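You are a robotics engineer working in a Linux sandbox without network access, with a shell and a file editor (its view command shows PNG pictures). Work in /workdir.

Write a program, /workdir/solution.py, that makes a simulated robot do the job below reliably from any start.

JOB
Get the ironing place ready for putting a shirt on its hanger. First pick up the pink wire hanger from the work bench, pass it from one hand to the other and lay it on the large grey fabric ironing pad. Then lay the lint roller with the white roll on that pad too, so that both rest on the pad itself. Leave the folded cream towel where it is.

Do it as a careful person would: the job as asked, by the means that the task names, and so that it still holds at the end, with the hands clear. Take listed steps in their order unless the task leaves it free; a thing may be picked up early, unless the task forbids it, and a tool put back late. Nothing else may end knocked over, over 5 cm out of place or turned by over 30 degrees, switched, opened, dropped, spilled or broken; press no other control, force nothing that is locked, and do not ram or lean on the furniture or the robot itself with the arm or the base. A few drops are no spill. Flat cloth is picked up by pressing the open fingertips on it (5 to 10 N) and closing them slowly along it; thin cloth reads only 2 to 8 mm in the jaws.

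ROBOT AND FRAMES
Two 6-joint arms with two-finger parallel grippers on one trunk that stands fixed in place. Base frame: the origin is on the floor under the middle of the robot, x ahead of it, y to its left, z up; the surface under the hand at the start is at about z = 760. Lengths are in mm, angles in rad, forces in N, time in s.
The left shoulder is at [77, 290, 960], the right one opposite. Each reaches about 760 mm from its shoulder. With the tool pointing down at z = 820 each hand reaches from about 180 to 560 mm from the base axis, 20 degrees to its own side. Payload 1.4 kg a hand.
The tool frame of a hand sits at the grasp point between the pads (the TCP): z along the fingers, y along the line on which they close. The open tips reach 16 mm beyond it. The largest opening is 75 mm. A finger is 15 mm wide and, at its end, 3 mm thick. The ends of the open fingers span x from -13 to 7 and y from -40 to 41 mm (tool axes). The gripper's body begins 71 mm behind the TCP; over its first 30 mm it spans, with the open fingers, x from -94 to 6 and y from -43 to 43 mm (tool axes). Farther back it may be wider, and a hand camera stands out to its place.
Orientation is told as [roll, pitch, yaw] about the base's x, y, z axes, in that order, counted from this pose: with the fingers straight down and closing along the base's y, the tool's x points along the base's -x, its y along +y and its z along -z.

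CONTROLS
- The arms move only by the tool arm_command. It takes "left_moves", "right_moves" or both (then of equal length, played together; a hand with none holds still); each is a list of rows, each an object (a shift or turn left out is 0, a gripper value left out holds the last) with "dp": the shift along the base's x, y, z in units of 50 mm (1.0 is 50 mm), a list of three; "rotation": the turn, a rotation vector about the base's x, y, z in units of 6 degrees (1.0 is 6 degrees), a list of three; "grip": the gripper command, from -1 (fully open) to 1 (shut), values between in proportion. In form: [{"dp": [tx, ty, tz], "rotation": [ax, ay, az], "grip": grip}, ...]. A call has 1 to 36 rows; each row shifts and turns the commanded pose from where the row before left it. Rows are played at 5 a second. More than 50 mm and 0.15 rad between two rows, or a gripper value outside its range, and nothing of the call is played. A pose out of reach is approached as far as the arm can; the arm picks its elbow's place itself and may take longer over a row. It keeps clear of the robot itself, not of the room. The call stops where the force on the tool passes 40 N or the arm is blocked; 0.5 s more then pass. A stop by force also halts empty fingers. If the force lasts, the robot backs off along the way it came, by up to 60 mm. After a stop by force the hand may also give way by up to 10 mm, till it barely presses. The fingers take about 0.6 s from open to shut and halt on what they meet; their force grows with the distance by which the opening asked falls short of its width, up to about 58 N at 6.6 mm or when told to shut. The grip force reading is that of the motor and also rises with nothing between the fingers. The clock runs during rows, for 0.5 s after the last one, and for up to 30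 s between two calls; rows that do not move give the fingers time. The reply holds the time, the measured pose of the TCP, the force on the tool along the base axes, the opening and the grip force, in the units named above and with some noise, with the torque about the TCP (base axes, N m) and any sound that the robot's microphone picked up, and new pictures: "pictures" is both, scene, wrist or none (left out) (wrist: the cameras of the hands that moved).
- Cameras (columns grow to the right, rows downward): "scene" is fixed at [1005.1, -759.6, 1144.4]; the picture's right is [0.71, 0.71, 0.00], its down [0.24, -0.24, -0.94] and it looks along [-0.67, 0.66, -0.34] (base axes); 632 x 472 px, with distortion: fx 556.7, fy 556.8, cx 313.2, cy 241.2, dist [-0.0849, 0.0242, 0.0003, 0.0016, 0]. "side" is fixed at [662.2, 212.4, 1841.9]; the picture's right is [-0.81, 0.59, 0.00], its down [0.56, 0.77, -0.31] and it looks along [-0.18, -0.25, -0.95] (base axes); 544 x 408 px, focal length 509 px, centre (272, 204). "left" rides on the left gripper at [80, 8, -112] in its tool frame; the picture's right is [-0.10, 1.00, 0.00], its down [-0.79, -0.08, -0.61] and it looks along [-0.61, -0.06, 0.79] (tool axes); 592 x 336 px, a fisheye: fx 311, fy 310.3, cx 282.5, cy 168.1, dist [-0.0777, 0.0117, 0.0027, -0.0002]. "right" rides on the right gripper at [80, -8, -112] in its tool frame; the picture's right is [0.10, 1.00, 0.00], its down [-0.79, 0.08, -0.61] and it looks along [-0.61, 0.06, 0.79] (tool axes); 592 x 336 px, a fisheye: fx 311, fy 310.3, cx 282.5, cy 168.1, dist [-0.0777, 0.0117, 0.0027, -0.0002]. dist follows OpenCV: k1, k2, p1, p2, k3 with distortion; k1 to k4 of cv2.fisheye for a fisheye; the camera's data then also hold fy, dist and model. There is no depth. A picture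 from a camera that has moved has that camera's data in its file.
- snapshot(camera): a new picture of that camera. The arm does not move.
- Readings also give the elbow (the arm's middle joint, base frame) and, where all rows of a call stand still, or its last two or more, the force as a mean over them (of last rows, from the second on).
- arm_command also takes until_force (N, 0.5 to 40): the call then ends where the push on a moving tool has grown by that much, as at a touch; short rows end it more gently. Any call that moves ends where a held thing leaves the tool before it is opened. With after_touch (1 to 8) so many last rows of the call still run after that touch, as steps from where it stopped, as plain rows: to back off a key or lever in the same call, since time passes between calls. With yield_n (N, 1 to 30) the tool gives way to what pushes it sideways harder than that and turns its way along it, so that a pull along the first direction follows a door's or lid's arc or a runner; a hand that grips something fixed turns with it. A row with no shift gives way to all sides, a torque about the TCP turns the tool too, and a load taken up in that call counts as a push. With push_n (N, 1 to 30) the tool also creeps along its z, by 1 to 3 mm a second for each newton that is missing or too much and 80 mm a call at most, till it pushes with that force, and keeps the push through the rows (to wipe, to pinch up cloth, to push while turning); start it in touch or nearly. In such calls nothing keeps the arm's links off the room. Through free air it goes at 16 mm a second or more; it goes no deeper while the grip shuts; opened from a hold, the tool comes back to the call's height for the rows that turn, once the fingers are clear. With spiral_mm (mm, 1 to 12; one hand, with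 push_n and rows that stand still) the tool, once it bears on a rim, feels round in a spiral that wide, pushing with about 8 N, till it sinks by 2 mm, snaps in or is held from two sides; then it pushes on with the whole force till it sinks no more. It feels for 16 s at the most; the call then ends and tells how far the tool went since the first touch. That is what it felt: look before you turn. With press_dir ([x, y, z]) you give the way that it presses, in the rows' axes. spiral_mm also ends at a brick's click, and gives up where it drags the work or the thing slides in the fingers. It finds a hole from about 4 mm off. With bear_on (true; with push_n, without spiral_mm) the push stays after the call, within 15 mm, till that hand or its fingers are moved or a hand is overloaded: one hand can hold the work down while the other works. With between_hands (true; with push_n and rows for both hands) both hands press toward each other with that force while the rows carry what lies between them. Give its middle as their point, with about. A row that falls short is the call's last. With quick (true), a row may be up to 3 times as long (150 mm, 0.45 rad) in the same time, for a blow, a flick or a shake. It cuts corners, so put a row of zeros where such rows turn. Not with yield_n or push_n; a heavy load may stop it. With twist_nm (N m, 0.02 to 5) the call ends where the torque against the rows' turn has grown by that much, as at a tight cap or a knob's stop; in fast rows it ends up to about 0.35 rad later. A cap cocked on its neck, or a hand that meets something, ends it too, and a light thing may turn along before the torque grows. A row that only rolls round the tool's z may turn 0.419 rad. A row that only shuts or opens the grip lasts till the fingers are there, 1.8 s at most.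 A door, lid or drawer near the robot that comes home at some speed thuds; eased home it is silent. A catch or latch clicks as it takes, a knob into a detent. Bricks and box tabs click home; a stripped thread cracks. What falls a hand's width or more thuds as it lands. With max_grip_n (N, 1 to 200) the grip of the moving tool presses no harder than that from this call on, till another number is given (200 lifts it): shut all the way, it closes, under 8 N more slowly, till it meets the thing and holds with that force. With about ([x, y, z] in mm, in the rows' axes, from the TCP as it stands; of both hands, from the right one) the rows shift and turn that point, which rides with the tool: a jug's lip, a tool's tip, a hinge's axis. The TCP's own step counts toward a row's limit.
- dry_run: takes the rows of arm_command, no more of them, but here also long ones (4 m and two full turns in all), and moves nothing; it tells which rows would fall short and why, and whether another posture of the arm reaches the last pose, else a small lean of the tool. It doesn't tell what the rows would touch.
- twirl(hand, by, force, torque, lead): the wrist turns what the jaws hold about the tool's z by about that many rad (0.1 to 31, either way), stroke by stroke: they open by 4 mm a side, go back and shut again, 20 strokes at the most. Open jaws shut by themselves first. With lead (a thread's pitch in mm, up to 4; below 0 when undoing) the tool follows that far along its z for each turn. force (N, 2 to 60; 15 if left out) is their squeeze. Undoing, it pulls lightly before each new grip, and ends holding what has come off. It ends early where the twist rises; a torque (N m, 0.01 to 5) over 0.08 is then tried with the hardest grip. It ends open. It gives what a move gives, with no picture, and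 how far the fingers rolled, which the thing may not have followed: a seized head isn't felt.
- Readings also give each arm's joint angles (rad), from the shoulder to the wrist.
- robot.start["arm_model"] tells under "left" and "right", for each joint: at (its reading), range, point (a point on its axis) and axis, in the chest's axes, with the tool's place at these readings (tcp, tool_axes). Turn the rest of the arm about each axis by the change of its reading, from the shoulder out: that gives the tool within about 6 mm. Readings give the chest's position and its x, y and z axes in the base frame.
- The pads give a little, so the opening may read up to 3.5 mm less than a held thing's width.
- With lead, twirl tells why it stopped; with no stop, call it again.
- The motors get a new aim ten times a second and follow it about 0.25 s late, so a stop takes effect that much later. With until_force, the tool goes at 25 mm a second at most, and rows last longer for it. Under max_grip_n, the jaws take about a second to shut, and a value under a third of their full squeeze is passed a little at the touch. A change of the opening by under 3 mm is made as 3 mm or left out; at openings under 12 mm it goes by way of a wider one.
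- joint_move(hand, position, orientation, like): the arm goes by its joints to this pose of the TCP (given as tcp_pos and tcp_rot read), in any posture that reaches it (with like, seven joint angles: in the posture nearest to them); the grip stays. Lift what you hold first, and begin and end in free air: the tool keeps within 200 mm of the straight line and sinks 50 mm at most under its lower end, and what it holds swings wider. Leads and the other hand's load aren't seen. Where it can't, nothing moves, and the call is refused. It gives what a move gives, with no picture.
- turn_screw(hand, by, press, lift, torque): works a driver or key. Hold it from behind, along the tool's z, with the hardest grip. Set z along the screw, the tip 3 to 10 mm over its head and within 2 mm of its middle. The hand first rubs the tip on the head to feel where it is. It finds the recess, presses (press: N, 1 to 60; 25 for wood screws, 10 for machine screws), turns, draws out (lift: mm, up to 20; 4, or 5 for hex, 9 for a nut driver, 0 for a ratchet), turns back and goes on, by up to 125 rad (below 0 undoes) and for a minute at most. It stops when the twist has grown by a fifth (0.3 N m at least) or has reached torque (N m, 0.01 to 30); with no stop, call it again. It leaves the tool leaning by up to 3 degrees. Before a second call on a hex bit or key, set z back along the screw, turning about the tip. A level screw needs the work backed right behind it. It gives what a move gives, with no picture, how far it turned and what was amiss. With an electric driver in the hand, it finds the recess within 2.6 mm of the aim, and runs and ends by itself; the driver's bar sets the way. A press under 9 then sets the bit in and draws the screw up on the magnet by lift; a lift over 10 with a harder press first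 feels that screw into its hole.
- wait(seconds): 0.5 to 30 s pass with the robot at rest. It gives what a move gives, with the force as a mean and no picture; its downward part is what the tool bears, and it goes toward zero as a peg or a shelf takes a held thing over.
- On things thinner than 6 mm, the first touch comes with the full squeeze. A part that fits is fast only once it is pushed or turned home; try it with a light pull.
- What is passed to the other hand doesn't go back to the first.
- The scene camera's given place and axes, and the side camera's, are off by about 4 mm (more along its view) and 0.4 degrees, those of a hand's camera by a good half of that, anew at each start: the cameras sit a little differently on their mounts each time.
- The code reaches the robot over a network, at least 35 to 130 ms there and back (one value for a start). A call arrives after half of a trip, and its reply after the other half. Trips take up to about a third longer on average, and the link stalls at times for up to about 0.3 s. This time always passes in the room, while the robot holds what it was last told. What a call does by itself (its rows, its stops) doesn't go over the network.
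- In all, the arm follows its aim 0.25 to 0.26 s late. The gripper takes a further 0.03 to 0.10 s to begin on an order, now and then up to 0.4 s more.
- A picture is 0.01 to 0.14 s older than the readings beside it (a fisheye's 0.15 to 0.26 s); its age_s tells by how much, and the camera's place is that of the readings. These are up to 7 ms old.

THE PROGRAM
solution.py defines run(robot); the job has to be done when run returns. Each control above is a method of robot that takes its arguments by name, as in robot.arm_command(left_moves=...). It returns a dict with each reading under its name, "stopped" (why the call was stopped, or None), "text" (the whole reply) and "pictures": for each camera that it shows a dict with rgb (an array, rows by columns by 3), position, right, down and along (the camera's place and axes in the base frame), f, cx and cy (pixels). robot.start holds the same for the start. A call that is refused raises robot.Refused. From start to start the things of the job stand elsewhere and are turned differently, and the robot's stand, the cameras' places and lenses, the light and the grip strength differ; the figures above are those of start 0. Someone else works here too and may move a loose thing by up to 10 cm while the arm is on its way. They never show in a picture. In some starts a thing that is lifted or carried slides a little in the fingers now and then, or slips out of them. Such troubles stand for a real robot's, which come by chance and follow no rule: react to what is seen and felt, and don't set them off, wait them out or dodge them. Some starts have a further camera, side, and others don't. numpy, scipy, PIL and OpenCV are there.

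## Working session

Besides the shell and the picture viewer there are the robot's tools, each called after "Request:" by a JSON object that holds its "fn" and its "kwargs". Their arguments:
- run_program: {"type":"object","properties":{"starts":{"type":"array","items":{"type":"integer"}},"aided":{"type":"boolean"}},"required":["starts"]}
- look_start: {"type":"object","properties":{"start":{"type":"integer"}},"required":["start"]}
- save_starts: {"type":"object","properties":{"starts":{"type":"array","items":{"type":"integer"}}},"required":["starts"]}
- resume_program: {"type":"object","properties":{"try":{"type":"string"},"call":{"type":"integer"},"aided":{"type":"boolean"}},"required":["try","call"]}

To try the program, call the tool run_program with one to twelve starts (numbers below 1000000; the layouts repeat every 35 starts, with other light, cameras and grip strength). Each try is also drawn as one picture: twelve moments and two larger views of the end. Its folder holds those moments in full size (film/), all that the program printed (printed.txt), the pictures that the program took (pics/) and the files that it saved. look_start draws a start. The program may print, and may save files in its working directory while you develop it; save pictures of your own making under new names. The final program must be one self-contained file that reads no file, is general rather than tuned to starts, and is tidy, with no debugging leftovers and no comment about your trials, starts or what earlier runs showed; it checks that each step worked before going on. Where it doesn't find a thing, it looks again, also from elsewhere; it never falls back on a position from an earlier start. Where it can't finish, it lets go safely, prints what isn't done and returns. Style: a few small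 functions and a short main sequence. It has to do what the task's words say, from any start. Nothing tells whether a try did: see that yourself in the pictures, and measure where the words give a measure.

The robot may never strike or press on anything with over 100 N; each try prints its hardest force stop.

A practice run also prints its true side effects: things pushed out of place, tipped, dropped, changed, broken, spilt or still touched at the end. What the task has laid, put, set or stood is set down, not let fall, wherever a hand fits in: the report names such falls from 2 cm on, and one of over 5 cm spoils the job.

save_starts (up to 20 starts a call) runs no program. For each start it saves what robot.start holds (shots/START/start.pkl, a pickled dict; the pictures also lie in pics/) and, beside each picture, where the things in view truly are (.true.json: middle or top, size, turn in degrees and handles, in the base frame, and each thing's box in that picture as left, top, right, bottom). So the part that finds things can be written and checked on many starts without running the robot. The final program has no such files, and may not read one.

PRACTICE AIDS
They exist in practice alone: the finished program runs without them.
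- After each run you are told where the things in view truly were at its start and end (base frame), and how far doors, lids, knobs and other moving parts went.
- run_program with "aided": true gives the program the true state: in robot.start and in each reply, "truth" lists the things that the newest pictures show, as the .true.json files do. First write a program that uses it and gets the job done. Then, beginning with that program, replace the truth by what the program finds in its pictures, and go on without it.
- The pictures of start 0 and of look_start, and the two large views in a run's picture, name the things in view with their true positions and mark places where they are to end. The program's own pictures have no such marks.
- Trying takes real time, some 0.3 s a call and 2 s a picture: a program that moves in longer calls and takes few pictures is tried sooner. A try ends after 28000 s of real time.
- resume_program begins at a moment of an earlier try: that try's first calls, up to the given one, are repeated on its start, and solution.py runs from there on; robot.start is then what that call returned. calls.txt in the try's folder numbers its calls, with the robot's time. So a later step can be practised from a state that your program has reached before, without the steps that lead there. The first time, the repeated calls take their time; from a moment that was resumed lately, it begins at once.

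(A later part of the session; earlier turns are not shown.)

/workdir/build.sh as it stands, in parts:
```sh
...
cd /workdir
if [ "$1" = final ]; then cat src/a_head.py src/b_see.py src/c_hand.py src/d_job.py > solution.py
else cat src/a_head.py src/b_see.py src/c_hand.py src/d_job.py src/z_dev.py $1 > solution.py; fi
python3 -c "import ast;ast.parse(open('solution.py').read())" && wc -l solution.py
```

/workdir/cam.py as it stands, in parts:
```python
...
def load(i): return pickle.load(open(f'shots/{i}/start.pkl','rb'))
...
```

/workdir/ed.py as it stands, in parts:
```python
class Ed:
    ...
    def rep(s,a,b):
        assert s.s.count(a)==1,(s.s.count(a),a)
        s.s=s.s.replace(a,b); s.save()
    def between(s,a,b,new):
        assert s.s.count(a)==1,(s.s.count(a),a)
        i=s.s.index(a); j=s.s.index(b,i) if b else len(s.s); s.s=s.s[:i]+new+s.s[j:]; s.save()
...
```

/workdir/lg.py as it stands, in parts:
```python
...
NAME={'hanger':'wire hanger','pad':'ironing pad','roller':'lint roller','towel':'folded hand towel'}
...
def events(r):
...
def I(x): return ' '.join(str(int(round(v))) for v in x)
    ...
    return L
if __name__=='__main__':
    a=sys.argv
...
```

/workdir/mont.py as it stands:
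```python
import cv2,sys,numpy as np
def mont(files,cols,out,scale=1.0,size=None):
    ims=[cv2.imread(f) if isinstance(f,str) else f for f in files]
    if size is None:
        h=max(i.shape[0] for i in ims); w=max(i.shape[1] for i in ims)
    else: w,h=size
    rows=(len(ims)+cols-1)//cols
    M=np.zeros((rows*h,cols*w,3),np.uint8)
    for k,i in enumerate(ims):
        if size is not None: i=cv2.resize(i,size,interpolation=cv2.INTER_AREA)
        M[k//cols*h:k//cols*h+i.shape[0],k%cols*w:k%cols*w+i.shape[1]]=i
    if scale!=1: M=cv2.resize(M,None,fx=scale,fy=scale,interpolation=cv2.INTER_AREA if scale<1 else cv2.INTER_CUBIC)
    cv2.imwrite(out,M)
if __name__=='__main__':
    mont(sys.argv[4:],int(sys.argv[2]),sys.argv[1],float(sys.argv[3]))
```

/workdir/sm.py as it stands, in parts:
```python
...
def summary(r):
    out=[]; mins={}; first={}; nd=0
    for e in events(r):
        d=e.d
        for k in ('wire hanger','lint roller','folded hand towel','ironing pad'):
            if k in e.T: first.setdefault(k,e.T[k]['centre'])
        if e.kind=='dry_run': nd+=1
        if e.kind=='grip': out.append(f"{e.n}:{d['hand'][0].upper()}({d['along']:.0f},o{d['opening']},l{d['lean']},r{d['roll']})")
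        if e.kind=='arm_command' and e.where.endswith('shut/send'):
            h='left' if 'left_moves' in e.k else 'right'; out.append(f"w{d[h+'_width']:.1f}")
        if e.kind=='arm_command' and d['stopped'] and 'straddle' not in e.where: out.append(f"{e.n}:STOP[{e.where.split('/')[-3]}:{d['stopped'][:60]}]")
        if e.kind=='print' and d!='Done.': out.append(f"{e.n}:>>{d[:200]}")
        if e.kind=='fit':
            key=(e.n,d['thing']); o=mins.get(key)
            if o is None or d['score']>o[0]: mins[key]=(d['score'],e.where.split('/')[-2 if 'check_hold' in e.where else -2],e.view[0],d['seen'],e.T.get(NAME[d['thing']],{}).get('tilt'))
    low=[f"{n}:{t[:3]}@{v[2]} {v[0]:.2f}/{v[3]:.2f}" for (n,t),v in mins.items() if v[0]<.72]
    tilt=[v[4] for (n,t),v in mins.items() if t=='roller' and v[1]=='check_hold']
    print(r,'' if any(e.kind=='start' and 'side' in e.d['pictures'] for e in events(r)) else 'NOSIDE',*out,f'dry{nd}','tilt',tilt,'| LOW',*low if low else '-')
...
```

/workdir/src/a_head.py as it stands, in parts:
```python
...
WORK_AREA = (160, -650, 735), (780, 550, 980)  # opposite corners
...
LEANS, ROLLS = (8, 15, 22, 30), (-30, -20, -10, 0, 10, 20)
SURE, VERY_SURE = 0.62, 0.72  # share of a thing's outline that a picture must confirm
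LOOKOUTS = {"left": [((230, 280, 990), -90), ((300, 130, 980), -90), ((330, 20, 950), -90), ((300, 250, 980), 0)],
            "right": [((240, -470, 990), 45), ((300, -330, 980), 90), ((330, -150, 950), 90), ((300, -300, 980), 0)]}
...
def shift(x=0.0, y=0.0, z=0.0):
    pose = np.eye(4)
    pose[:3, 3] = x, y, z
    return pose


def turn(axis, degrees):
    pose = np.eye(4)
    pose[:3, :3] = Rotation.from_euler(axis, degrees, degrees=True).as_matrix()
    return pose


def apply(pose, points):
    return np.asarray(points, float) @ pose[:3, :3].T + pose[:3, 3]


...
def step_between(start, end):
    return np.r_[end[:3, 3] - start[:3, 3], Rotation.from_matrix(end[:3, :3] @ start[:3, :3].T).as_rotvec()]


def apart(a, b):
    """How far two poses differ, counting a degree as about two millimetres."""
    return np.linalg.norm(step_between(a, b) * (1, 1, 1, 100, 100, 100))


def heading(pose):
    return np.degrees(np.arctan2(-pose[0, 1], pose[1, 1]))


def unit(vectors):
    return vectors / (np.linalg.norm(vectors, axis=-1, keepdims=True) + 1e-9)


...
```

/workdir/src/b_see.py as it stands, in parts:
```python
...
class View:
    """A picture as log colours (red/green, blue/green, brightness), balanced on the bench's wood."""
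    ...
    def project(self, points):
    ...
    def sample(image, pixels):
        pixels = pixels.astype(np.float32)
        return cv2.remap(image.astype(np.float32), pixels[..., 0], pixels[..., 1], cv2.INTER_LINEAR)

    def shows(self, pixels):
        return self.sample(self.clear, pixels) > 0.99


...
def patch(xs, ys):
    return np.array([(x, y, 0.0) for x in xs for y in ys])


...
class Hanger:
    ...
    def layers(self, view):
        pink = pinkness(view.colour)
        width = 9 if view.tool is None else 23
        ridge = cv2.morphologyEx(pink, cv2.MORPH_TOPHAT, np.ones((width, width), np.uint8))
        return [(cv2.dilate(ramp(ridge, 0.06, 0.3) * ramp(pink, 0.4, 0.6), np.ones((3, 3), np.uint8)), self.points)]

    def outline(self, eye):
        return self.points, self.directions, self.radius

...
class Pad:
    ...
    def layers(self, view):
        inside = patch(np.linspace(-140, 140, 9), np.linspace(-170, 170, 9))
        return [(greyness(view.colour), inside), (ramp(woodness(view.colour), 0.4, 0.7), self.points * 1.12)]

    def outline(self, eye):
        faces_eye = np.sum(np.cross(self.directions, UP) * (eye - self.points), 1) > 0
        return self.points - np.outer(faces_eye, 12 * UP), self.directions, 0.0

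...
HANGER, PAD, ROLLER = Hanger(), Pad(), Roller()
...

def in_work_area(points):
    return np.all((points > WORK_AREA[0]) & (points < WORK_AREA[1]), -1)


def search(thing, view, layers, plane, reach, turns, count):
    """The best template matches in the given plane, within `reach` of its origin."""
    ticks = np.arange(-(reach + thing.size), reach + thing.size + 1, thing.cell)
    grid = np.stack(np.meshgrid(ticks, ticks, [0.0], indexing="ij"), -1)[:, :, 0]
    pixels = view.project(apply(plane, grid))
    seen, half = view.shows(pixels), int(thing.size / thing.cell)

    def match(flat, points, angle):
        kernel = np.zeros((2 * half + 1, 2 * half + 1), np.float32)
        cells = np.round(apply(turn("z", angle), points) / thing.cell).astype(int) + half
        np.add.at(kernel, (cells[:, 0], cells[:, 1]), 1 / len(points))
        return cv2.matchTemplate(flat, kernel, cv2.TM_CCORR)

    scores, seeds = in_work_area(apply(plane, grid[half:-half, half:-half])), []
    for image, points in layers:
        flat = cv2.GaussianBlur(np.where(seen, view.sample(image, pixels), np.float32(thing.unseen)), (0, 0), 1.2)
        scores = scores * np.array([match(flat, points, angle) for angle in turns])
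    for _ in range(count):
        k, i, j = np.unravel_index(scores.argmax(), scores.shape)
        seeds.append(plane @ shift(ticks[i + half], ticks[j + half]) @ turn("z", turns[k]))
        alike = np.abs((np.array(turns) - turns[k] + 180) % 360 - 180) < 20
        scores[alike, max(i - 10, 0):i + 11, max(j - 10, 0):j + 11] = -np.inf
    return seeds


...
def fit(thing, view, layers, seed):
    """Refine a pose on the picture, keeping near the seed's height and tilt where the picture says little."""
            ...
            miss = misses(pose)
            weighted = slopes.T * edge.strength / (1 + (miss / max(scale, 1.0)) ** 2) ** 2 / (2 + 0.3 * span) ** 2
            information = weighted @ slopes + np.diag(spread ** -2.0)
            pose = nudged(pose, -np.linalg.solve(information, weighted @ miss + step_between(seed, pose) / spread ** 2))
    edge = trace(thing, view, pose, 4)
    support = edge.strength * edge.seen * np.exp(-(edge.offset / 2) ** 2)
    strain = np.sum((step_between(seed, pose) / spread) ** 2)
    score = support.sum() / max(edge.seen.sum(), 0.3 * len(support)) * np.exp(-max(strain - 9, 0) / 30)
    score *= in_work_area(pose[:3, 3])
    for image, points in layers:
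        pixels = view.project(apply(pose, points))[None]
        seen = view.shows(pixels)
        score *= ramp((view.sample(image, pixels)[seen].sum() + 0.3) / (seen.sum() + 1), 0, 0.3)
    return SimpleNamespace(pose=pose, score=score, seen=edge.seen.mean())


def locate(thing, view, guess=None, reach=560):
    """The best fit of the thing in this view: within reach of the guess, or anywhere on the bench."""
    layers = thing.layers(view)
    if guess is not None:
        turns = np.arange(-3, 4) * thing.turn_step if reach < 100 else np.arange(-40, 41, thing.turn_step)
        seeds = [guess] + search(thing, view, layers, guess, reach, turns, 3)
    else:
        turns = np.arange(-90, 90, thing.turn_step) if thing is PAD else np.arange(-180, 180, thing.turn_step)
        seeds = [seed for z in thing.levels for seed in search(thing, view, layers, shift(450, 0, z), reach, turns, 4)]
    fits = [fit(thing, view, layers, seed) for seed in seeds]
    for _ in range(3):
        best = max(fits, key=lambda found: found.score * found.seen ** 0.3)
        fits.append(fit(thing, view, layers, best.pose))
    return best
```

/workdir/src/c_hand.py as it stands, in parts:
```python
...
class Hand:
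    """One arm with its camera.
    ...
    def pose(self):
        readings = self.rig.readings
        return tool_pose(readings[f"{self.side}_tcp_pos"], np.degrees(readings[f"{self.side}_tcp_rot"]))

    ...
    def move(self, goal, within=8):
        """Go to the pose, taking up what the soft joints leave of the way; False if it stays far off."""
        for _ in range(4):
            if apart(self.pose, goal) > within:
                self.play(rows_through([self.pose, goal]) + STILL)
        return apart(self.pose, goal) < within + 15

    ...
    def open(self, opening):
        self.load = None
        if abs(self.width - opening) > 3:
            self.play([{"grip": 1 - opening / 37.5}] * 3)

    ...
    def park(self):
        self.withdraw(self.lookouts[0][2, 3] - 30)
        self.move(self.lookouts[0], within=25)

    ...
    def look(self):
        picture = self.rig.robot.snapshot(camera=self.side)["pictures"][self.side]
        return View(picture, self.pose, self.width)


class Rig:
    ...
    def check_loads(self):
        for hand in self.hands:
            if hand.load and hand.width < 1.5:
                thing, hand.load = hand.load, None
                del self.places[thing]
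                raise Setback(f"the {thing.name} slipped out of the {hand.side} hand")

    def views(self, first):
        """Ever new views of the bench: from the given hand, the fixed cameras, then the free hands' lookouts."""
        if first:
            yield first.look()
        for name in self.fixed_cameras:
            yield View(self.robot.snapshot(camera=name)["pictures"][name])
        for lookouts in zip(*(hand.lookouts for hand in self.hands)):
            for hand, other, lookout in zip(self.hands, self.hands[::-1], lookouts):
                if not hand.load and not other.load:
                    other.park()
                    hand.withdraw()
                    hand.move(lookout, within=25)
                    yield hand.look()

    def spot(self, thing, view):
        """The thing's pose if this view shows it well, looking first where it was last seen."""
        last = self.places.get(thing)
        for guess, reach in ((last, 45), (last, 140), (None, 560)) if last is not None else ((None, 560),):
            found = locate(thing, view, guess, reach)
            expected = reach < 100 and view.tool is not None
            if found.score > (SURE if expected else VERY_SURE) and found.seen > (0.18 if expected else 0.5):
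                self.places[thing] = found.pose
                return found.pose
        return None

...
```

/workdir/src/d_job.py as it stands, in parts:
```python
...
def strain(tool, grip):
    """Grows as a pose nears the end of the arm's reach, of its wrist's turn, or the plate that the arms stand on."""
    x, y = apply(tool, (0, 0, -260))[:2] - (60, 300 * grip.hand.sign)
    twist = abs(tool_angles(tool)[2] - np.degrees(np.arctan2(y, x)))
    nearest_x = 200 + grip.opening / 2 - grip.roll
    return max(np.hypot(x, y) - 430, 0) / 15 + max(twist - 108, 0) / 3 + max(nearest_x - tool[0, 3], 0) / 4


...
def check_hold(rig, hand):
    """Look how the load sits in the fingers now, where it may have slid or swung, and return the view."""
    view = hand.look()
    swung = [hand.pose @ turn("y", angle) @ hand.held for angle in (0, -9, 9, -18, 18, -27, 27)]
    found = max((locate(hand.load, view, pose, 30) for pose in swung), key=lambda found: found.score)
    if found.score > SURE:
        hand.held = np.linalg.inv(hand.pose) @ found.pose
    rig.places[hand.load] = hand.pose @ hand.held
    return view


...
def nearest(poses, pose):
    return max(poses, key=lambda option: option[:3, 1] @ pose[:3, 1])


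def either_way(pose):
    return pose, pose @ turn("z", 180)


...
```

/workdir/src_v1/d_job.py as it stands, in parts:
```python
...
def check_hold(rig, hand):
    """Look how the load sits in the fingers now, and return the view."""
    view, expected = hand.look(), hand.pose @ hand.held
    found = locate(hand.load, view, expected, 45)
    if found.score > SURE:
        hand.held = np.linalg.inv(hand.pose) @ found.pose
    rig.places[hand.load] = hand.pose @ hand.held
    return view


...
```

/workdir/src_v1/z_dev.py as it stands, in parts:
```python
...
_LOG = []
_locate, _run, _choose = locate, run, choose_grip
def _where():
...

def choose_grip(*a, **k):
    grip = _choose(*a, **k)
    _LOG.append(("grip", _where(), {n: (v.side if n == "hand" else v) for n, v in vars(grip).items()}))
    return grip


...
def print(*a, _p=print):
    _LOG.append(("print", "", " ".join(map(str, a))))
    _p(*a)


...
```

View /workdir/v/a.png

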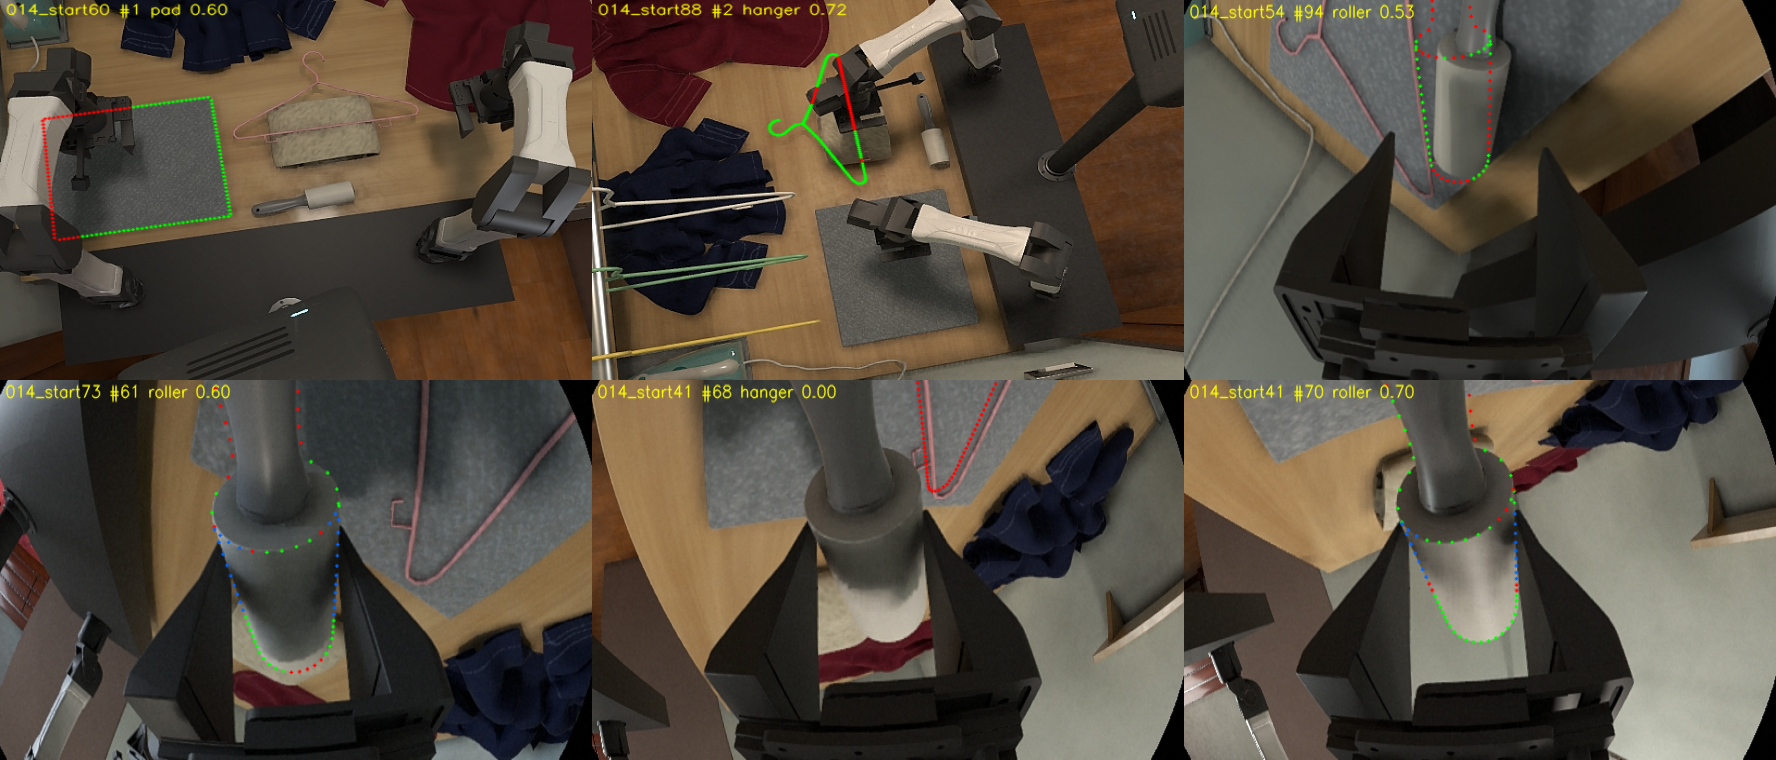

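```bash
cd /workdir && python3 - <<'E'
from ed import Ed
b=Ed('src/b_see.py')
b.between('''def in_work_area(''','''def search(''','''def within_sight(view, points):
    """Whether the points lie in the work area and, for a hand's camera, near enough to be told from clutter."""
    near = view.tool is None or np.linalg.norm(points - view.eye, axis=-1) < 500
    return np.all((points > WORK_AREA[0]) & (points < WORK_AREA[1]), -1) & near


''')
b.rep("in_work_area(apply(plane, grid[half:-half, half:-half]))","within_sight(view, apply(plane, grid[half:-half, half:-half]))")
b.rep("score *= in_work_area(pose[:3, 3])","score *= within_sight(view, pose[:3, 3])")
c=Ed('src/c_hand.py')
c.rep('''                thing, hand.load = hand.load, None
                del self.places[thing]
''','''                thing, last, hand.load = hand.load, hand.pose @ hand.held, None
                self.places[thing] = shift(*last[:2, 3], thing.levels[0]) @ turn("z", heading(last))
''')
c.between('''    def views(self''','''    def spot(''','''    def fixed_views(self):
        return (View(self.robot.snapshot(camera=name)["pictures"][name]) for name in self.fixed_cameras)

    def views(self, first):
        """Ever new views of the bench: from the given hand, the fixed cameras, then the free hands' lookouts."""
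        if first:
            yield first.look()
        yield from self.fixed_views()
        if any(hand.load for hand in self.hands):
            return
        for hand in self.hands:
            hand.park()
        yield from self.fixed_views()
        for lookouts in zip(*(hand.lookouts for hand in self.hands)):
            for hand, lookout in zip(self.hands, lookouts):
                hand.move(lookout, within=25)
                yield hand.look()
                hand.park()

''')
d=Ed('src/d_job.py')
d.rep("max(nearest_x - tool[0, 3], 0) / 4","max(nearest_x - tool[0, 3], 0) / 2")
d.between('''    view = hand.look()
    swung''','''    rig.places[hand.load]''','''    view, expected = hand.look(), hand.pose @ hand.held
    fits = [locate(hand.load, view, hand.pose @ turn("y", swing) @ hand.held, 30) for swing in range(-27, 28, 9)]
    trust = [found.score - apart(expected, found.pose) / 250 for found in fits]
    if max(trust) > SURE:
        hand.held = np.linalg.inv(hand.pose) @ fits[np.argmax(trust)].pose
''')
E
cat > mkpad.py <<'E'
# pictures with the roller lying free on the pad, with reference poses
from lg import *
import os
S=[]
for r in sorted(os.listdir('runs')):
    if r<'011': continue
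    done=set(); ev=list(events(r))
    for e in ev:
        if e.kind=='fit' and e.d['thing']=='roller' and 'check_hold' not in e.where and e.n not in done:
            t=e.T.get('lint roller')
            if t and abs(t['centre'][2]-800)<5:
                done.add(e.n); v=View(*e.view[1:]); L=ROLLER.layers(v)
                y=t['yaw']-90; g=[x.d['guess'] for x in ev if x.kind=='fit' and x.n==e.n and x.d['thing']=='roller'][0]
                tp=nearest(either_way(shift(*t['centre'])@turn('z',y)),g)
                F=[fit(ROLLER,v,L,tp@shift(x,yy,z)) for x in(-14,0,14) for yy in (-14,0,14) for z in (-10,0,10,20)]
                f=max(F,key=lambda f:f.score)
                for _ in range(2):
                    f2=fit(ROLLER,v,L,f.pose); f=max(f,f2,key=lambda f:f.score)
                print(r,e.n,e.view[0],f"{f.score:.2f}/{f.seen:.2f}",I(step_between(tp,f.pose)*[1,1,1,57,57,57]))
                S.append((r,e.n,e.view,f.pose,f.score))
pickle.dump(S,open('padset.pkl','wb'))
E
OMP_NUM_THREADS=1 python3 mkpad.py
```

```text
011_start36 66 left 0.78/1.00 2 -1 1 0 0 -1
011_start36 67 side 0.80/1.00 -6 3 -10 0 0 -1
011_start36 68 scene 0.82/1.00 -2 6 12 1 0 0
011_start36 70 left 0.84/1.00 2 -10 3 -2 -1 -1
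011_start36 71 right 0.00/0.00 6 19 -10 0 0 0
011_start36 73 left 0.67/0.33 6 -17 -13 0 0 0
011_start36 76 right 0.00/0.00 6 19 -10 0 0 0
011_start36 79 left 0.00/0.00 6 19 -10 0 0 0
011_start36 82 right 0.10/0.05 -18 -24 5 0 0 2
011_start36 85 left 0.91/0.75 1 -3 -4 0 0 -1
011_start36 88 right 0.00/0.78 -8 9 8 0 0 2
011_start40 69 left 0.87/1.00 5 -4 2 -1 0 1
011_start40 70 side 0.90/1.00 0 1 0 0 0 0
011_start40 71 scene 0.89/1.00 9 -26 10 0 0 0
011_start40 73 left 0.97/0.52 4 -8 0 -1 0 0
011_start40 74 right 0.00/0.38 7 12 -19 0 0 -11
011_start40 76 left 0.88/0.64 -2 -12 -5 0 0 1
011_start40 79 right 0.00/0.08 -8 8 -16 0 0 -3
011_start40 82 left 0.39/0.12 -4 -19 -1 0 0 1
011_start40 85 right 0.67/0.39 16 -15 21 0 0 3
011_start40 88 left 0.76/0.91 10 -6 -3 -3 -2 0
011_start40 91 right 0.00/0.69 9 34 -20 0 0 -6
011_start40 92 side 0.91/1.00 5 -1 19 0 0 0
011_start40 93 scene 0.89/1.00 10 -26 10 0 0 0
011_start40 95 left 0.97/0.53 4 -8 0 0 0 0
011_start40 96 right 0.00/0.43 8 10 -19 0 0 -11
011_start40 99 left 0.86/0.78 5 -5 3 -1 -1 1
011_start40 101 side 0.84/1.00 5 0 20 0 0 -1
011_start40 102 scene 0.85/1.00 -3 -7 4 0 0 0
011_start40 104 left 0.97/0.52 4 -8 0 -1 0 0
011_start40 105 right 0.00/0.41 18 9 -23 0 0 -3
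011_start40 108 left 0.81/0.97 4 -6 2 -1 -1 1
011_start40 110 side 0.82/1.00 6 0 20 0 0 -1
011_start40 111 scene 0.84/1.00 -5 3 11 0 0 0
011_start40 113 left 0.98/0.52 4 -8 0 0 0 0
011_start40 114 right 0.00/0.41 19 8 -24 0 0 -2
011_start40 117 left 0.87/0.61 1 -5 0 -1 0 0
011_start40 119 side 0.79/1.00 2 2 10 0 0 0
011_start40 120 scene 0.84/1.00 10 -25 10 0 0 0
011_start40 122 left 0.96/0.52 4 -7 0 0 0 0
011_start40 123 right 0.00/0.42 6 14 -19 0 0 -12
011_start40 127 left 0.86/0.52 3 -1 2 -1 -1 1
011_start44 74 right 0.87/0.96 -2 -7 6 1 1 2
011_start44 75 side 0.53/1.00 -7 -1 10 0 0 1
011_start44 76 scene 0.87/1.00 8 -16 -1 0 0 -1
011_start44 79 left 0.91/0.56 -2 -18 6 -1 0 -8
011_start44 80 right 0.00/0.21 -30 28 -5 0 0 3
011_start44 82 left 0.70/0.84 15 -22 5 0 0 -5
011_start44 85 right 0.00/0.11 -15 3 -18 0 0 1
011_start44 88 left 0.49/0.30 23 -13 20 0 0 -5
011_start44 91 right 0.79/0.59 -13 -10 5 0 0 -3
011_start44 94 left 0.77/1.00 -7 0 -2 0 0 -8
011_start44 97 right 0.43/1.00 -3 -59 17 1 1 -4
013_start37 80 left 0.82/1.00 2 5 -6 2 1 0
013_start40 74 left 0.87/1.00 5 -5 1 -1 -1 1
013_start41 72 left 0.86/1.00 -6 -2 15 -1 -1 -4
013_start42 86 left 0.85/1.00 4 1 2 0 0 -1
013_start50 68 left 0.86/0.88 1 -11 10 -1 -1 -2
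013_start53 80 left 0.86/0.97 -2 11 0 1 0 1
013_start57 67 right 0.91/1.00 -1 -13 6 1 0 2
014_start38 65 left 0.91/0.69 -5 1 3 2 1 2
014_start41 78 left 0.97/0.74 0 -10 14 0 0 -4
014_start54 94 right 0.88/0.71 2 15 10 0 0 1
014_start54 95 side 0.70/1.00 0 10 -10 0 0 -1
014_start54 96 scene 0.80/1.00 5 -9 0 0 0 1
014_start59 67 left 0.82/0.74 3 -2 6 -3 -1 -2
014_start60 68 left 0.94/0.72 -1 -5 7 0 0 1
014_start66 67 left 0.81/0.86 -2 1 -2 1 1 1
014_start73 67 left 0.92/0.71 -6 5 8 2 1 1
014_start88 147 left 0.89/0.87 -3 7 1 1 1 1
```

```bash
cd /workdir && cat > t12.py <<'E'
from lg import *
import time
S=[s for s in pickle.load(open('padset.pkl','rb')) if s[4]>.74]
S=[s for s in S if not(s[0]=='011_start40' and s[1]>92)]
def wide(thing,view,guess,reach,turns,count):
    step=max(reach/7,5); ticks=np.arange(-reach,reach+1,step)
    off=apply(guess,patch(ticks,ticks))-guess[:3,3]
    w=max(2.5,0.6*step*view.camera['f']/np.linalg.norm(guess[:3,3]-view.eye))
    col=cv2.GaussianBlur(view.colour.astype(np.float32),(0,0),w/3)
    R=[]
    for a in turns:
        pose=guess@turn('z',a); p,d,_=thing.outline(apply(np.linalg.inv(pose),view.eye)); p,d=p[::2],d[::2]
        px=view.project(apply(pose,p)+off[:,None]); n=unit(view.project(apply(pose,p+d)+off[:,None])-px)[...,::-1]*(-1,1)
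        cue=thing.cue(*(view.sample(col,px+s*w*n) for s in (0,-1,1))); seen=view.shows(px+w*n)&view.shows(px-w*n)
        R.append(((cue*seen).sum(1)+0.3*(~seen).sum(1))/len(p))
    R=np.array(R).reshape(len(turns),len(ticks),len(ticks)); out=[]
    for _ in range(count):
        k,i,j=np.unravel_index(R.argmax(),R.shape); out.append(guess@shift(ticks[i],ticks[j])@turn('z',turns[k]))
        R[max(k-1,0):k+2,max(i-1,0):i+2,max(j-2,0):j+3]=-1
    return out
def loc(thing,view,guess,reach,mode):
    layers=thing.layers(view)
    turns=np.arange(-3,4)*thing.turn_step if reach<100 else np.arange(-40,41,thing.turn_step)
    seeds=[guess]+search(thing,view,layers,guess,reach,turns,3)
    if mode=='jit': seeds+=[guess@shift(x,y) for x in(-reach/3,0,reach/3) for y in (-reach/3,0,reach/3) if x or y]
    if mode=='wide': seeds+=wide(thing,view,guess,reach,turns,4)
    fits=[fit(thing,view,layers,s) for s in seeds]
    for _ in range(3):
        best=max(fits,key=lambda f:f.score*f.seen**.3); fits.append(fit(thing,view,layers,best.pose))
    return best
if __name__=='__main__':
  for reach,amp,ang in((45,25,10),(140,90,30)):
    for mode in('base','jit','wide'):
        rng=np.random.default_rng(0); ok={'h':[],'f':[]}; bad=0; t=time.time()
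        for r,n,v,ref,sc in S:
            view=View(*v[1:])
            for _ in range(2):
                g=shift(*rng.uniform(-amp,amp,2),rng.uniform(-12,12))@ref@turn('z',rng.uniform(-ang,ang))
                f=loc(ROLLER,view,g,reach,mode); e=step_between(ref,f.pose)
                good=np.hypot(*e[:2])<(12 if view.tool is not None else 45) and abs(e[5])<.08
                thr=SURE if reach<100 and view.tool is not None else VERY_SURE
                ok['h' if view.tool is not None else 'f'].append(good and f.score>thr); bad+=(not good) and f.score>thr
        print(reach,mode,{k:f"{sum(v)}/{len(v)}" for k,v in ok.items()},'wrong accepted',bad,f'{time.time()-t:.0f}s')
E
OMP_NUM_THREADS=1 python3 t12.py
```

```text
45 base {'h': '32/52', 'f': '13/14'} wrong accepted 6 13s
45 jit {'h': '49/52', 'f': '14/14'} wrong accepted 1 26s
45 wide {'h': '49/52', 'f': '14/14'} wrong accepted 2 21s
140 base {'h': '23/52', 'f': '8/14'} wrong accepted 3 12s
140 jit {'h': '24/52', 'f': '9/14'} wrong accepted 4 24s
140 wide {'h': '32/52', 'f': '9/14'} wrong accepted 5 21s
```

```bash
cd /workdir && cat > t13.py <<'E'
from t12 import *
def wide(thing,view,guess,reach,turns,count,step=8):
    ticks=np.arange(-reach,reach+1,step)
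    off=apply(guess,patch(ticks,ticks))-guess[:3,3]
    w=max(2.5,0.6*step*view.camera['f']/np.linalg.norm(guess[:3,3]-view.eye))
    col=cv2.GaussianBlur(view.colour.astype(np.float32),(0,0),w/3)
    R=[]
    for a in turns:
        pose=guess@turn('z',a); p,d,_=thing.outline(apply(np.linalg.inv(pose),view.eye)); p,d=p[::3],d[::3]
        px=view.project(apply(pose,p)+off[:,None]); n=unit(view.project(apply(pose,p+d)+off[:,None])-px)[...,::-1]*(-1,1)
        cue=thing.cue(*(view.sample(col,px+s*w*n) for s in (0,-1,1))); seen=view.shows(px+w*n)&view.shows(px-w*n)
        R.append(((cue*seen).sum(1)+0.2*(~seen).sum(1))/len(p))
    R=np.array(R).reshape(len(turns),len(ticks),len(ticks)); out=[]
    for _ in range(count):
        k,i,j=np.unravel_index(R.argmax(),R.shape); out.append(guess@shift(ticks[i],ticks[j])@turn('z',turns[k]))
        R[max(k-1,0):k+2,max(i-2,0):i+3,max(j-3,0):j+4]=-1
    return out
def loc(thing,view,guess,reach,mode):
    layers=thing.layers(view); turns=np.arange(-40,41,thing.turn_step)
    seeds=[guess]+search(thing,view,layers,guess,reach,turns,20 if mode=='many' else 3)
    if mode=='wide': seeds+=wide(thing,view,guess,reach,turns,10)
    fits=[fit(thing,view,layers,s) for s in seeds]
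    for _ in range(3):
        best=max(fits,key=lambda f:f.score*f.seen**.3); fits.append(fit(thing,view,layers,best.pose))
    return best
for mode in('many','wide'):
    rng=np.random.default_rng(0); ok={'h':[],'side':[],'scene':[]}; bad=[]; t=time.time()
    for r,n,v,ref,sc in S:
        view=View(*v[1:])
        for _ in range(2):
            g=shift(*rng.uniform(-90,90,2),rng.uniform(-12,12))@ref@turn('z',rng.uniform(-30,30))
            f=loc(ROLLER,view,g,140,mode); e=step_between(ref,f.pose)
            good=np.hypot(*e[:2])<(12 if view.tool is not None else 45) and abs(e[5])<.08
            ok['h' if view.tool is not None else v[0]].append(good and f.score>VERY_SURE)
            if not good and f.score>VERY_SURE: bad.append((v[0],I(e*[1,1,1,57,57,57]),round(f.score,2),round(f.seen,2)))
    print(mode,{k:f"{sum(v)}/{len(v)}" for k,v in ok.items()},'wrong accepted',bad,f'{time.time()-t:.0f}s')
E
OMP_NUM_THREADS=1 python3 t13.py
```

```text
many {'h': '34/52', 'side': '4/6', 'scene': '8/8'} wrong accepted [('right', '-2 -22 13 0 0 -4', np.float64(0.76), np.float64(0.6)), ('right', '-2 -8 6 0 0 8', np.float64(0.78), np.float64(0.59))] 39s
wide {'h': '42/52', 'side': '6/6', 'scene': '6/8'} wrong accepted [('left', '-3 -2 0 0 0 -6', np.float64(0.78), np.float64(0.74)), ('scene', '-9 -8 -1 1 0 -7', np.float64(0.8), np.float64(1.0)), ('scene', '-5 -17 3 0 0 -7', np.float64(0.8), np.float64(1.0)), ('right', '-2 -27 17 -1 -1 6', np.float64(0.77), np.float64(0.6)), ('right', '-2 -25 15 0 0 6', np.float64(0.78), np.float64(0.6))] 35s
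```

```bash
cd /workdir && python3 - <<'E'
from ed import Ed
b=Ed('src/b_see.py')
b.between('''def locate(''',None,'''def best_fit(thing, view, layers, seeds):
    fits = [fit(thing, view, layers, seed) for seed in seeds]
    for _ in range(3):
        best = max(fits, key=lambda found: found.score * found.seen ** 0.3)
        fits.append(fit(thing, view, layers, best.pose))
    return best


def around(pose):
    return [pose @ shift(*offset) for offset in patch((-15, 0, 15), (-15, 0, 15))]


def locate(thing, view, guess=None, reach=560):
    """The best fit of the thing in this view: within reach of the guess, or anywhere on the bench."""
    layers = thing.layers(view)
    if guess is None:
        turns = np.arange(-90, 90, thing.turn_step) if thing is PAD else np.arange(-180, 180, thing.turn_step)
        seeds = [seed for z in thing.levels for seed in search(thing, view, layers, shift(450, 0, z), reach, turns, 10)]
    elif reach > 100:
        seeds = search(thing, view, layers, guess, reach, np.arange(-40, 41, thing.turn_step), 16)
    else:
        seeds = around(guess) + search(thing, view, layers, guess, reach, np.arange(-3, 4) * thing.turn_step, 3)
    return best_fit(thing, view, layers, around(best_fit(thing, view, layers, seeds).pose))
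''')
d=Ed('src/d_job.py')
d.between('''    view, expected = hand.look()''','''    trust = ''','''    view, expected = hand.look(), hand.pose @ hand.held
    layers = hand.load.layers(view)
    swung = [hand.pose @ turn("y", angle) @ hand.held for angle in range(-27, 28, 9)]
    fits = [best_fit(hand.load, view, layers, [pose @ shift(y=y) for y in (-15, 0, 15)]) for pose in swung]
''')
z=Ed('src/z_dev.py')
z.rep('''def choose_grip(*a''','''_check_hold = check_hold


def check_hold(rig, hand):
    before = hand.pose @ hand.held
    view = _check_hold(rig, hand)
    pose = hand.pose @ hand.held
    found = fit(hand.load, view, hand.load.layers(view), pose)
    _LOG.append(("fit", _where() + "/check_hold", dict(thing=hand.load.name, guess=before, reach=0, pose=pose, score=found.score, seen=found.seen)))
    return view


def choose_grip(*a''')
E
cat > t14.py <<'E'
from lg import *
import time,os
from multiprocessing import Pool
S=[s for s in pickle.load(open('padset.pkl','rb')) if s[4]>.74]
S=[s for s in S if not(s[0]=='011_start40' and s[1]>92)]
def one(a):
    (r,n,v,ref,sc),reach,amp,ang,seed=a; rng=np.random.default_rng(seed); view=View(*v[1:])
    g=shift(*rng.uniform(-amp,amp,2),rng.uniform(-12,12))@ref@turn('z',rng.uniform(-ang,ang))
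    f=locate(ROLLER,view,g if reach<500 else None,reach); e=step_between(ref,f.pose)
    good=np.hypot(*e[:2])<(12 if view.tool is not None else 45) and abs(e[5])<.08
    acc=f.score>(SURE if reach<100 and view.tool is not None else VERY_SURE)
    return 'h' if view.tool is not None else v[0],good and acc,(I(e*[1,1,1,57,57,57]),round(float(f.score),2)) if acc and not good else None
with Pool(2) as P:
  for reach,amp,ang,k in((45,25,10,2),(140,90,30,2),(560,0,0,1)):
    t=time.time(); R=P.map(one,[(s,reach,amp,ang,i*2+j) for i,s in enumerate(S) for j in range(k)])
    print(reach,{c:f"{sum(x[1] for x in R if x[0]==c)}/{sum(x[0]==c for x in R)}" for c in('h','side','scene')},[(x[0],x[2]) for x in R if x[2]],f'{time.time()-t:.0f}s')
E
OMP_NUM_THREADS=1 python3 t14.py
cat > t15.py <<'E'
from lg import *
import os,time
from multiprocessing import Pool
def one(r):
    out=[]; ev=list(events(r))
    for i,e in enumerate(ev):
        if e.kind=='snapshot' and (e.n%2==0 or e.view[0] in('side','scene')):
            v=View(*e.view[1:])
            for t in (ROLLER,HANGER,PAD):
                if NAME[t.name] not in e.T: continue
                f=locate(t,v); T=e.T[NAME[t.name]]; c=apply(f.pose,(91.5,0,0) if t is HANGER else (0,0,0))
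                err=np.hypot(*(c[:2]-T['centre'][:2])); a=abs((heading(f.pose)+90-T['yaw']+90)%180-90)
                out.append((r,e.n,e.view[0],t.name,float(f.score),float(f.seen),err,a))
    return out
with Pool(2) as P: R=sum(P.map(one,['014_start54','014_start41','014_start60','014_start88','013_start38','013_start57','013_start42','011_start44']),[])
pickle.dump(R,open('fp.pkl','wb'))
for t in('roller','hanger','pad'):
    print(t,'false:',[(x[0][4:],x[1],x[2],round(x[4],2),round(x[5],2),round(x[6])) for x in sorted(R,key=lambda x:-x[4]) if x[3]==t and x[5]>.5 and (x[6]>60 or x[7]>20)][:8])
    print('  true fixed:',sorted(round(x[4],2) for x in R if x[3]==t and x[2] in('side','scene') and x[6]<60 and x[7]<20))
E
OMP_NUM_THREADS=1 timeout 500 python3 t15.py
```

```text
45 {'h': '51/52', 'side': '6/6', 'scene': '8/8'} [('h', ('-1 -29 17 0 0 -5', 0.77))] 25s
140 {'h': '42/52', 'side': '6/6', 'scene': '7/8'} [('h', ('-3 -2 -1 0 0 -7', 0.79)), ('scene', ('-44 77 -6 -1 0 2', 0.78)), ('h', ('-2 -5 4 0 0 8', 0.78)), ('h', ('-2 -3 3 1 0 8', 0.78))] 28s
560 {'h': '16/26', 'side': '3/3', 'scene': '3/4'} [('scene', ('-50 86 -10 0 0 2', 0.77)), ('h', ('-2 0 0 1 1 9', 0.77))] 23s
roller false: [('start42', 26, 'left', 0.73, 0.59, 125), ('start44', 26, 'left', 0.71, 0.56, 108), ('start41', 70, 'left', 0.66, 0.91, 272), ('start54', 76, 'right', 0.62, 1.0, 116), ('start54', 95, 'side', 0.59, 1.0, 194), ('start54', 62, 'side', 0.57, 1.0, 304), ('start44', 75, 'side', 0.56, 1.0, 166), ('start54', 63, 'side', 0.55, 1.0, 305)]
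  true fixed: [0.72, 0.73, 0.75, 0.75, 0.8, 0.8, 0.83, 0.83, 0.85, 0.85, 0.85, 0.86, 0.86, 0.86, 0.87, 0.88, 0.89, 0.89, 0.89, 0.89, 0.9, 0.9, 0.91, 0.91, 0.91, 0.93, 0.93, 0.93, 0.93, 0.93, 0.93, 0.93, 0.93, 0.94, 0.94, 0.94, 0.94, 0.98]
hanger false: [('start54', 54, 'left', 0.72, 1.0, 625), ('start41', 28, 'left', 0.68, 0.62, 318), ('start60', 26, 'left', 0.65, 0.59, 255), ('start41', 20, 'right', 0.64, 0.54, 109), ('start88', 22, 'right', 0.63, 0.56, 127), ('start42', 26, 'left', 0.63, 0.6, 278), ('start44', 26, 'left', 0.63, 0.63, 332), ('start38', 18, 'right', 0.62, 0.57, 133)]
  true fixed: [0.56, 0.61, 0.61, 0.61, 0.61, 0.61, 0.61, 0.64, 0.67, 0.7, 0.72, 0.72, 0.72, 0.82, 0.85, 0.87, 0.91, 0.94, 0.94, 0.95, 0.95, 0.96, 0.96, 0.96, 0.98, 0.98, 0.98, 0.99, 0.99, 0.99, 0.99, 0.99, 0.99, 0.99, 0.99, 0.99, 0.99, 0.99, 0.99, 0.99, 1.0, 1.0, 1.0, 1.0, 1.0, 1.0]
pad false: [('start41', 68, 'left', 0.79, 0.56, 88), ('start38', 58, 'left', 0.53, 0.52, 473), ('start38', 22, 'left', 0.48, 0.56, 389), ('start42', 70, 'left', 0.43, 0.74, 522), ('start57', 50, 'right', 0.43, 0.76, 179), ('start54', 54, 'left', 0.39, 0.8, 554), ('start88', 130, 'left', 0.38, 0.72, 552), ('start54', 80, 'right', 0.38, 0.77, 94)]
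  true fixed: [0.61, 0.61, 0.8, 0.81, 0.81, 0.81, 0.82, 0.83, 0.84, 0.84, 0.84, 0.85, 0.85, 0.85, 0.86, 0.86, 0.86, 0.86, 0.86, 0.88, 0.88, 0.89, 0.9, 0.9, 0.9, 0.9, 0.9, 0.9, 0.9, 0.9, 0.92, 0.92, 0.92, 0.93, 0.93, 0.97, 0.97, 0.97, 0.98, 0.98, 0.98, 0.98, 0.99, 0.99, 0.99, 0.99]
```

```bash
cd /workdir && python3 - <<'E'
from ed import Ed
c=Ed('src/c_hand.py')
c.between('''            expected = reach < 100''','''                self.places[thing] = found.pose''','''            score, seen = FROM_AFAR if view.tool is None else AS_EXPECTED if reach < 100 else ELSEWHERE
            if found.score > score and found.seen > seen:
''')
a=Ed('src/a_head.py')
a.rep('''SURE, VERY_SURE = 0.62, 0.72  # share of a thing's outline that a picture must confirm
''','''# The shares of a thing's outline that must be confirmed and that must be in view, for a fixed camera and for
# a hand's camera that finds the thing where it is expected, or elsewhere.
FROM_AFAR, AS_EXPECTED, ELSEWHERE = (0.72, 0.5), (0.62, 0.18), (0.76, 0.5)
''')
d=Ed('src/d_job.py')
d.rep("if max(trust) > SURE:","if max(trust) > AS_EXPECTED[0]:")
E
cat > src/x3.py <<'E'

SCEN = [("hanger", "right", "pick_up/move", 0.9), ("hanger", "right", "pass_hanger/move", 0.4), ("hanger", "right", "pass_hanger/move", 0.7),
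        ("hanger", "right", "pass_hanger/move", 1.0), ("hanger", "left", "set_down/move", 0.1), ("hanger", "left", "set_down/move", 0.5),
        ("hanger", "left", "set_down/move", 0.95), ("roller", None, "set_down/move", 0.3), ("roller", None, "set_down/move", 0.7), ("roller", None, "set_down/move", 1.0)]
def _experiment(robot):
    rng = np.random.default_rng(int(abs(robot.start["left_tcp_pos"][0] * 1000 + robot.start["right_tcp_pos"][1] * 77)))
    todo = [SCEN[rng.integers(7)], SCEN[7 + rng.integers(3)]]
    print("SCEN", todo)
    send = Hand.send
    def _send(self, rows, **options):
        where = (lambda: _where())()
        for s in todo:
            if self.load and self.load.name == s[0] and s[1] in (None, self.side) and where.endswith(s[2]) and len(rows) > 3:
                todo.remove(s)
                k = max(1, round(s[3] * (len(rows) - 2)))
                part = [dict(r) for r in rows[:k]]
                part[-1]["grip"] = -0.8 if s[0] == "roller" else 0.3
                send(self, part + [{}, {}, {}, {"grip": 1}, {}, {}, {}])
                return False
        return send(self, rows, **options)
    Hand.send = _send
    _run(robot)
E
sed -i 's/^if __name__/if __name__/' lg.py; sed -i "s/and d!='Done.'/and d!='Done.' and not d.startswith('SCEN')/; s/e.where.endswith('shut\/send')/'shut' in e.where/" sm.py; ./build.sh src/x3.py
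```

```text
929 solution.py
```

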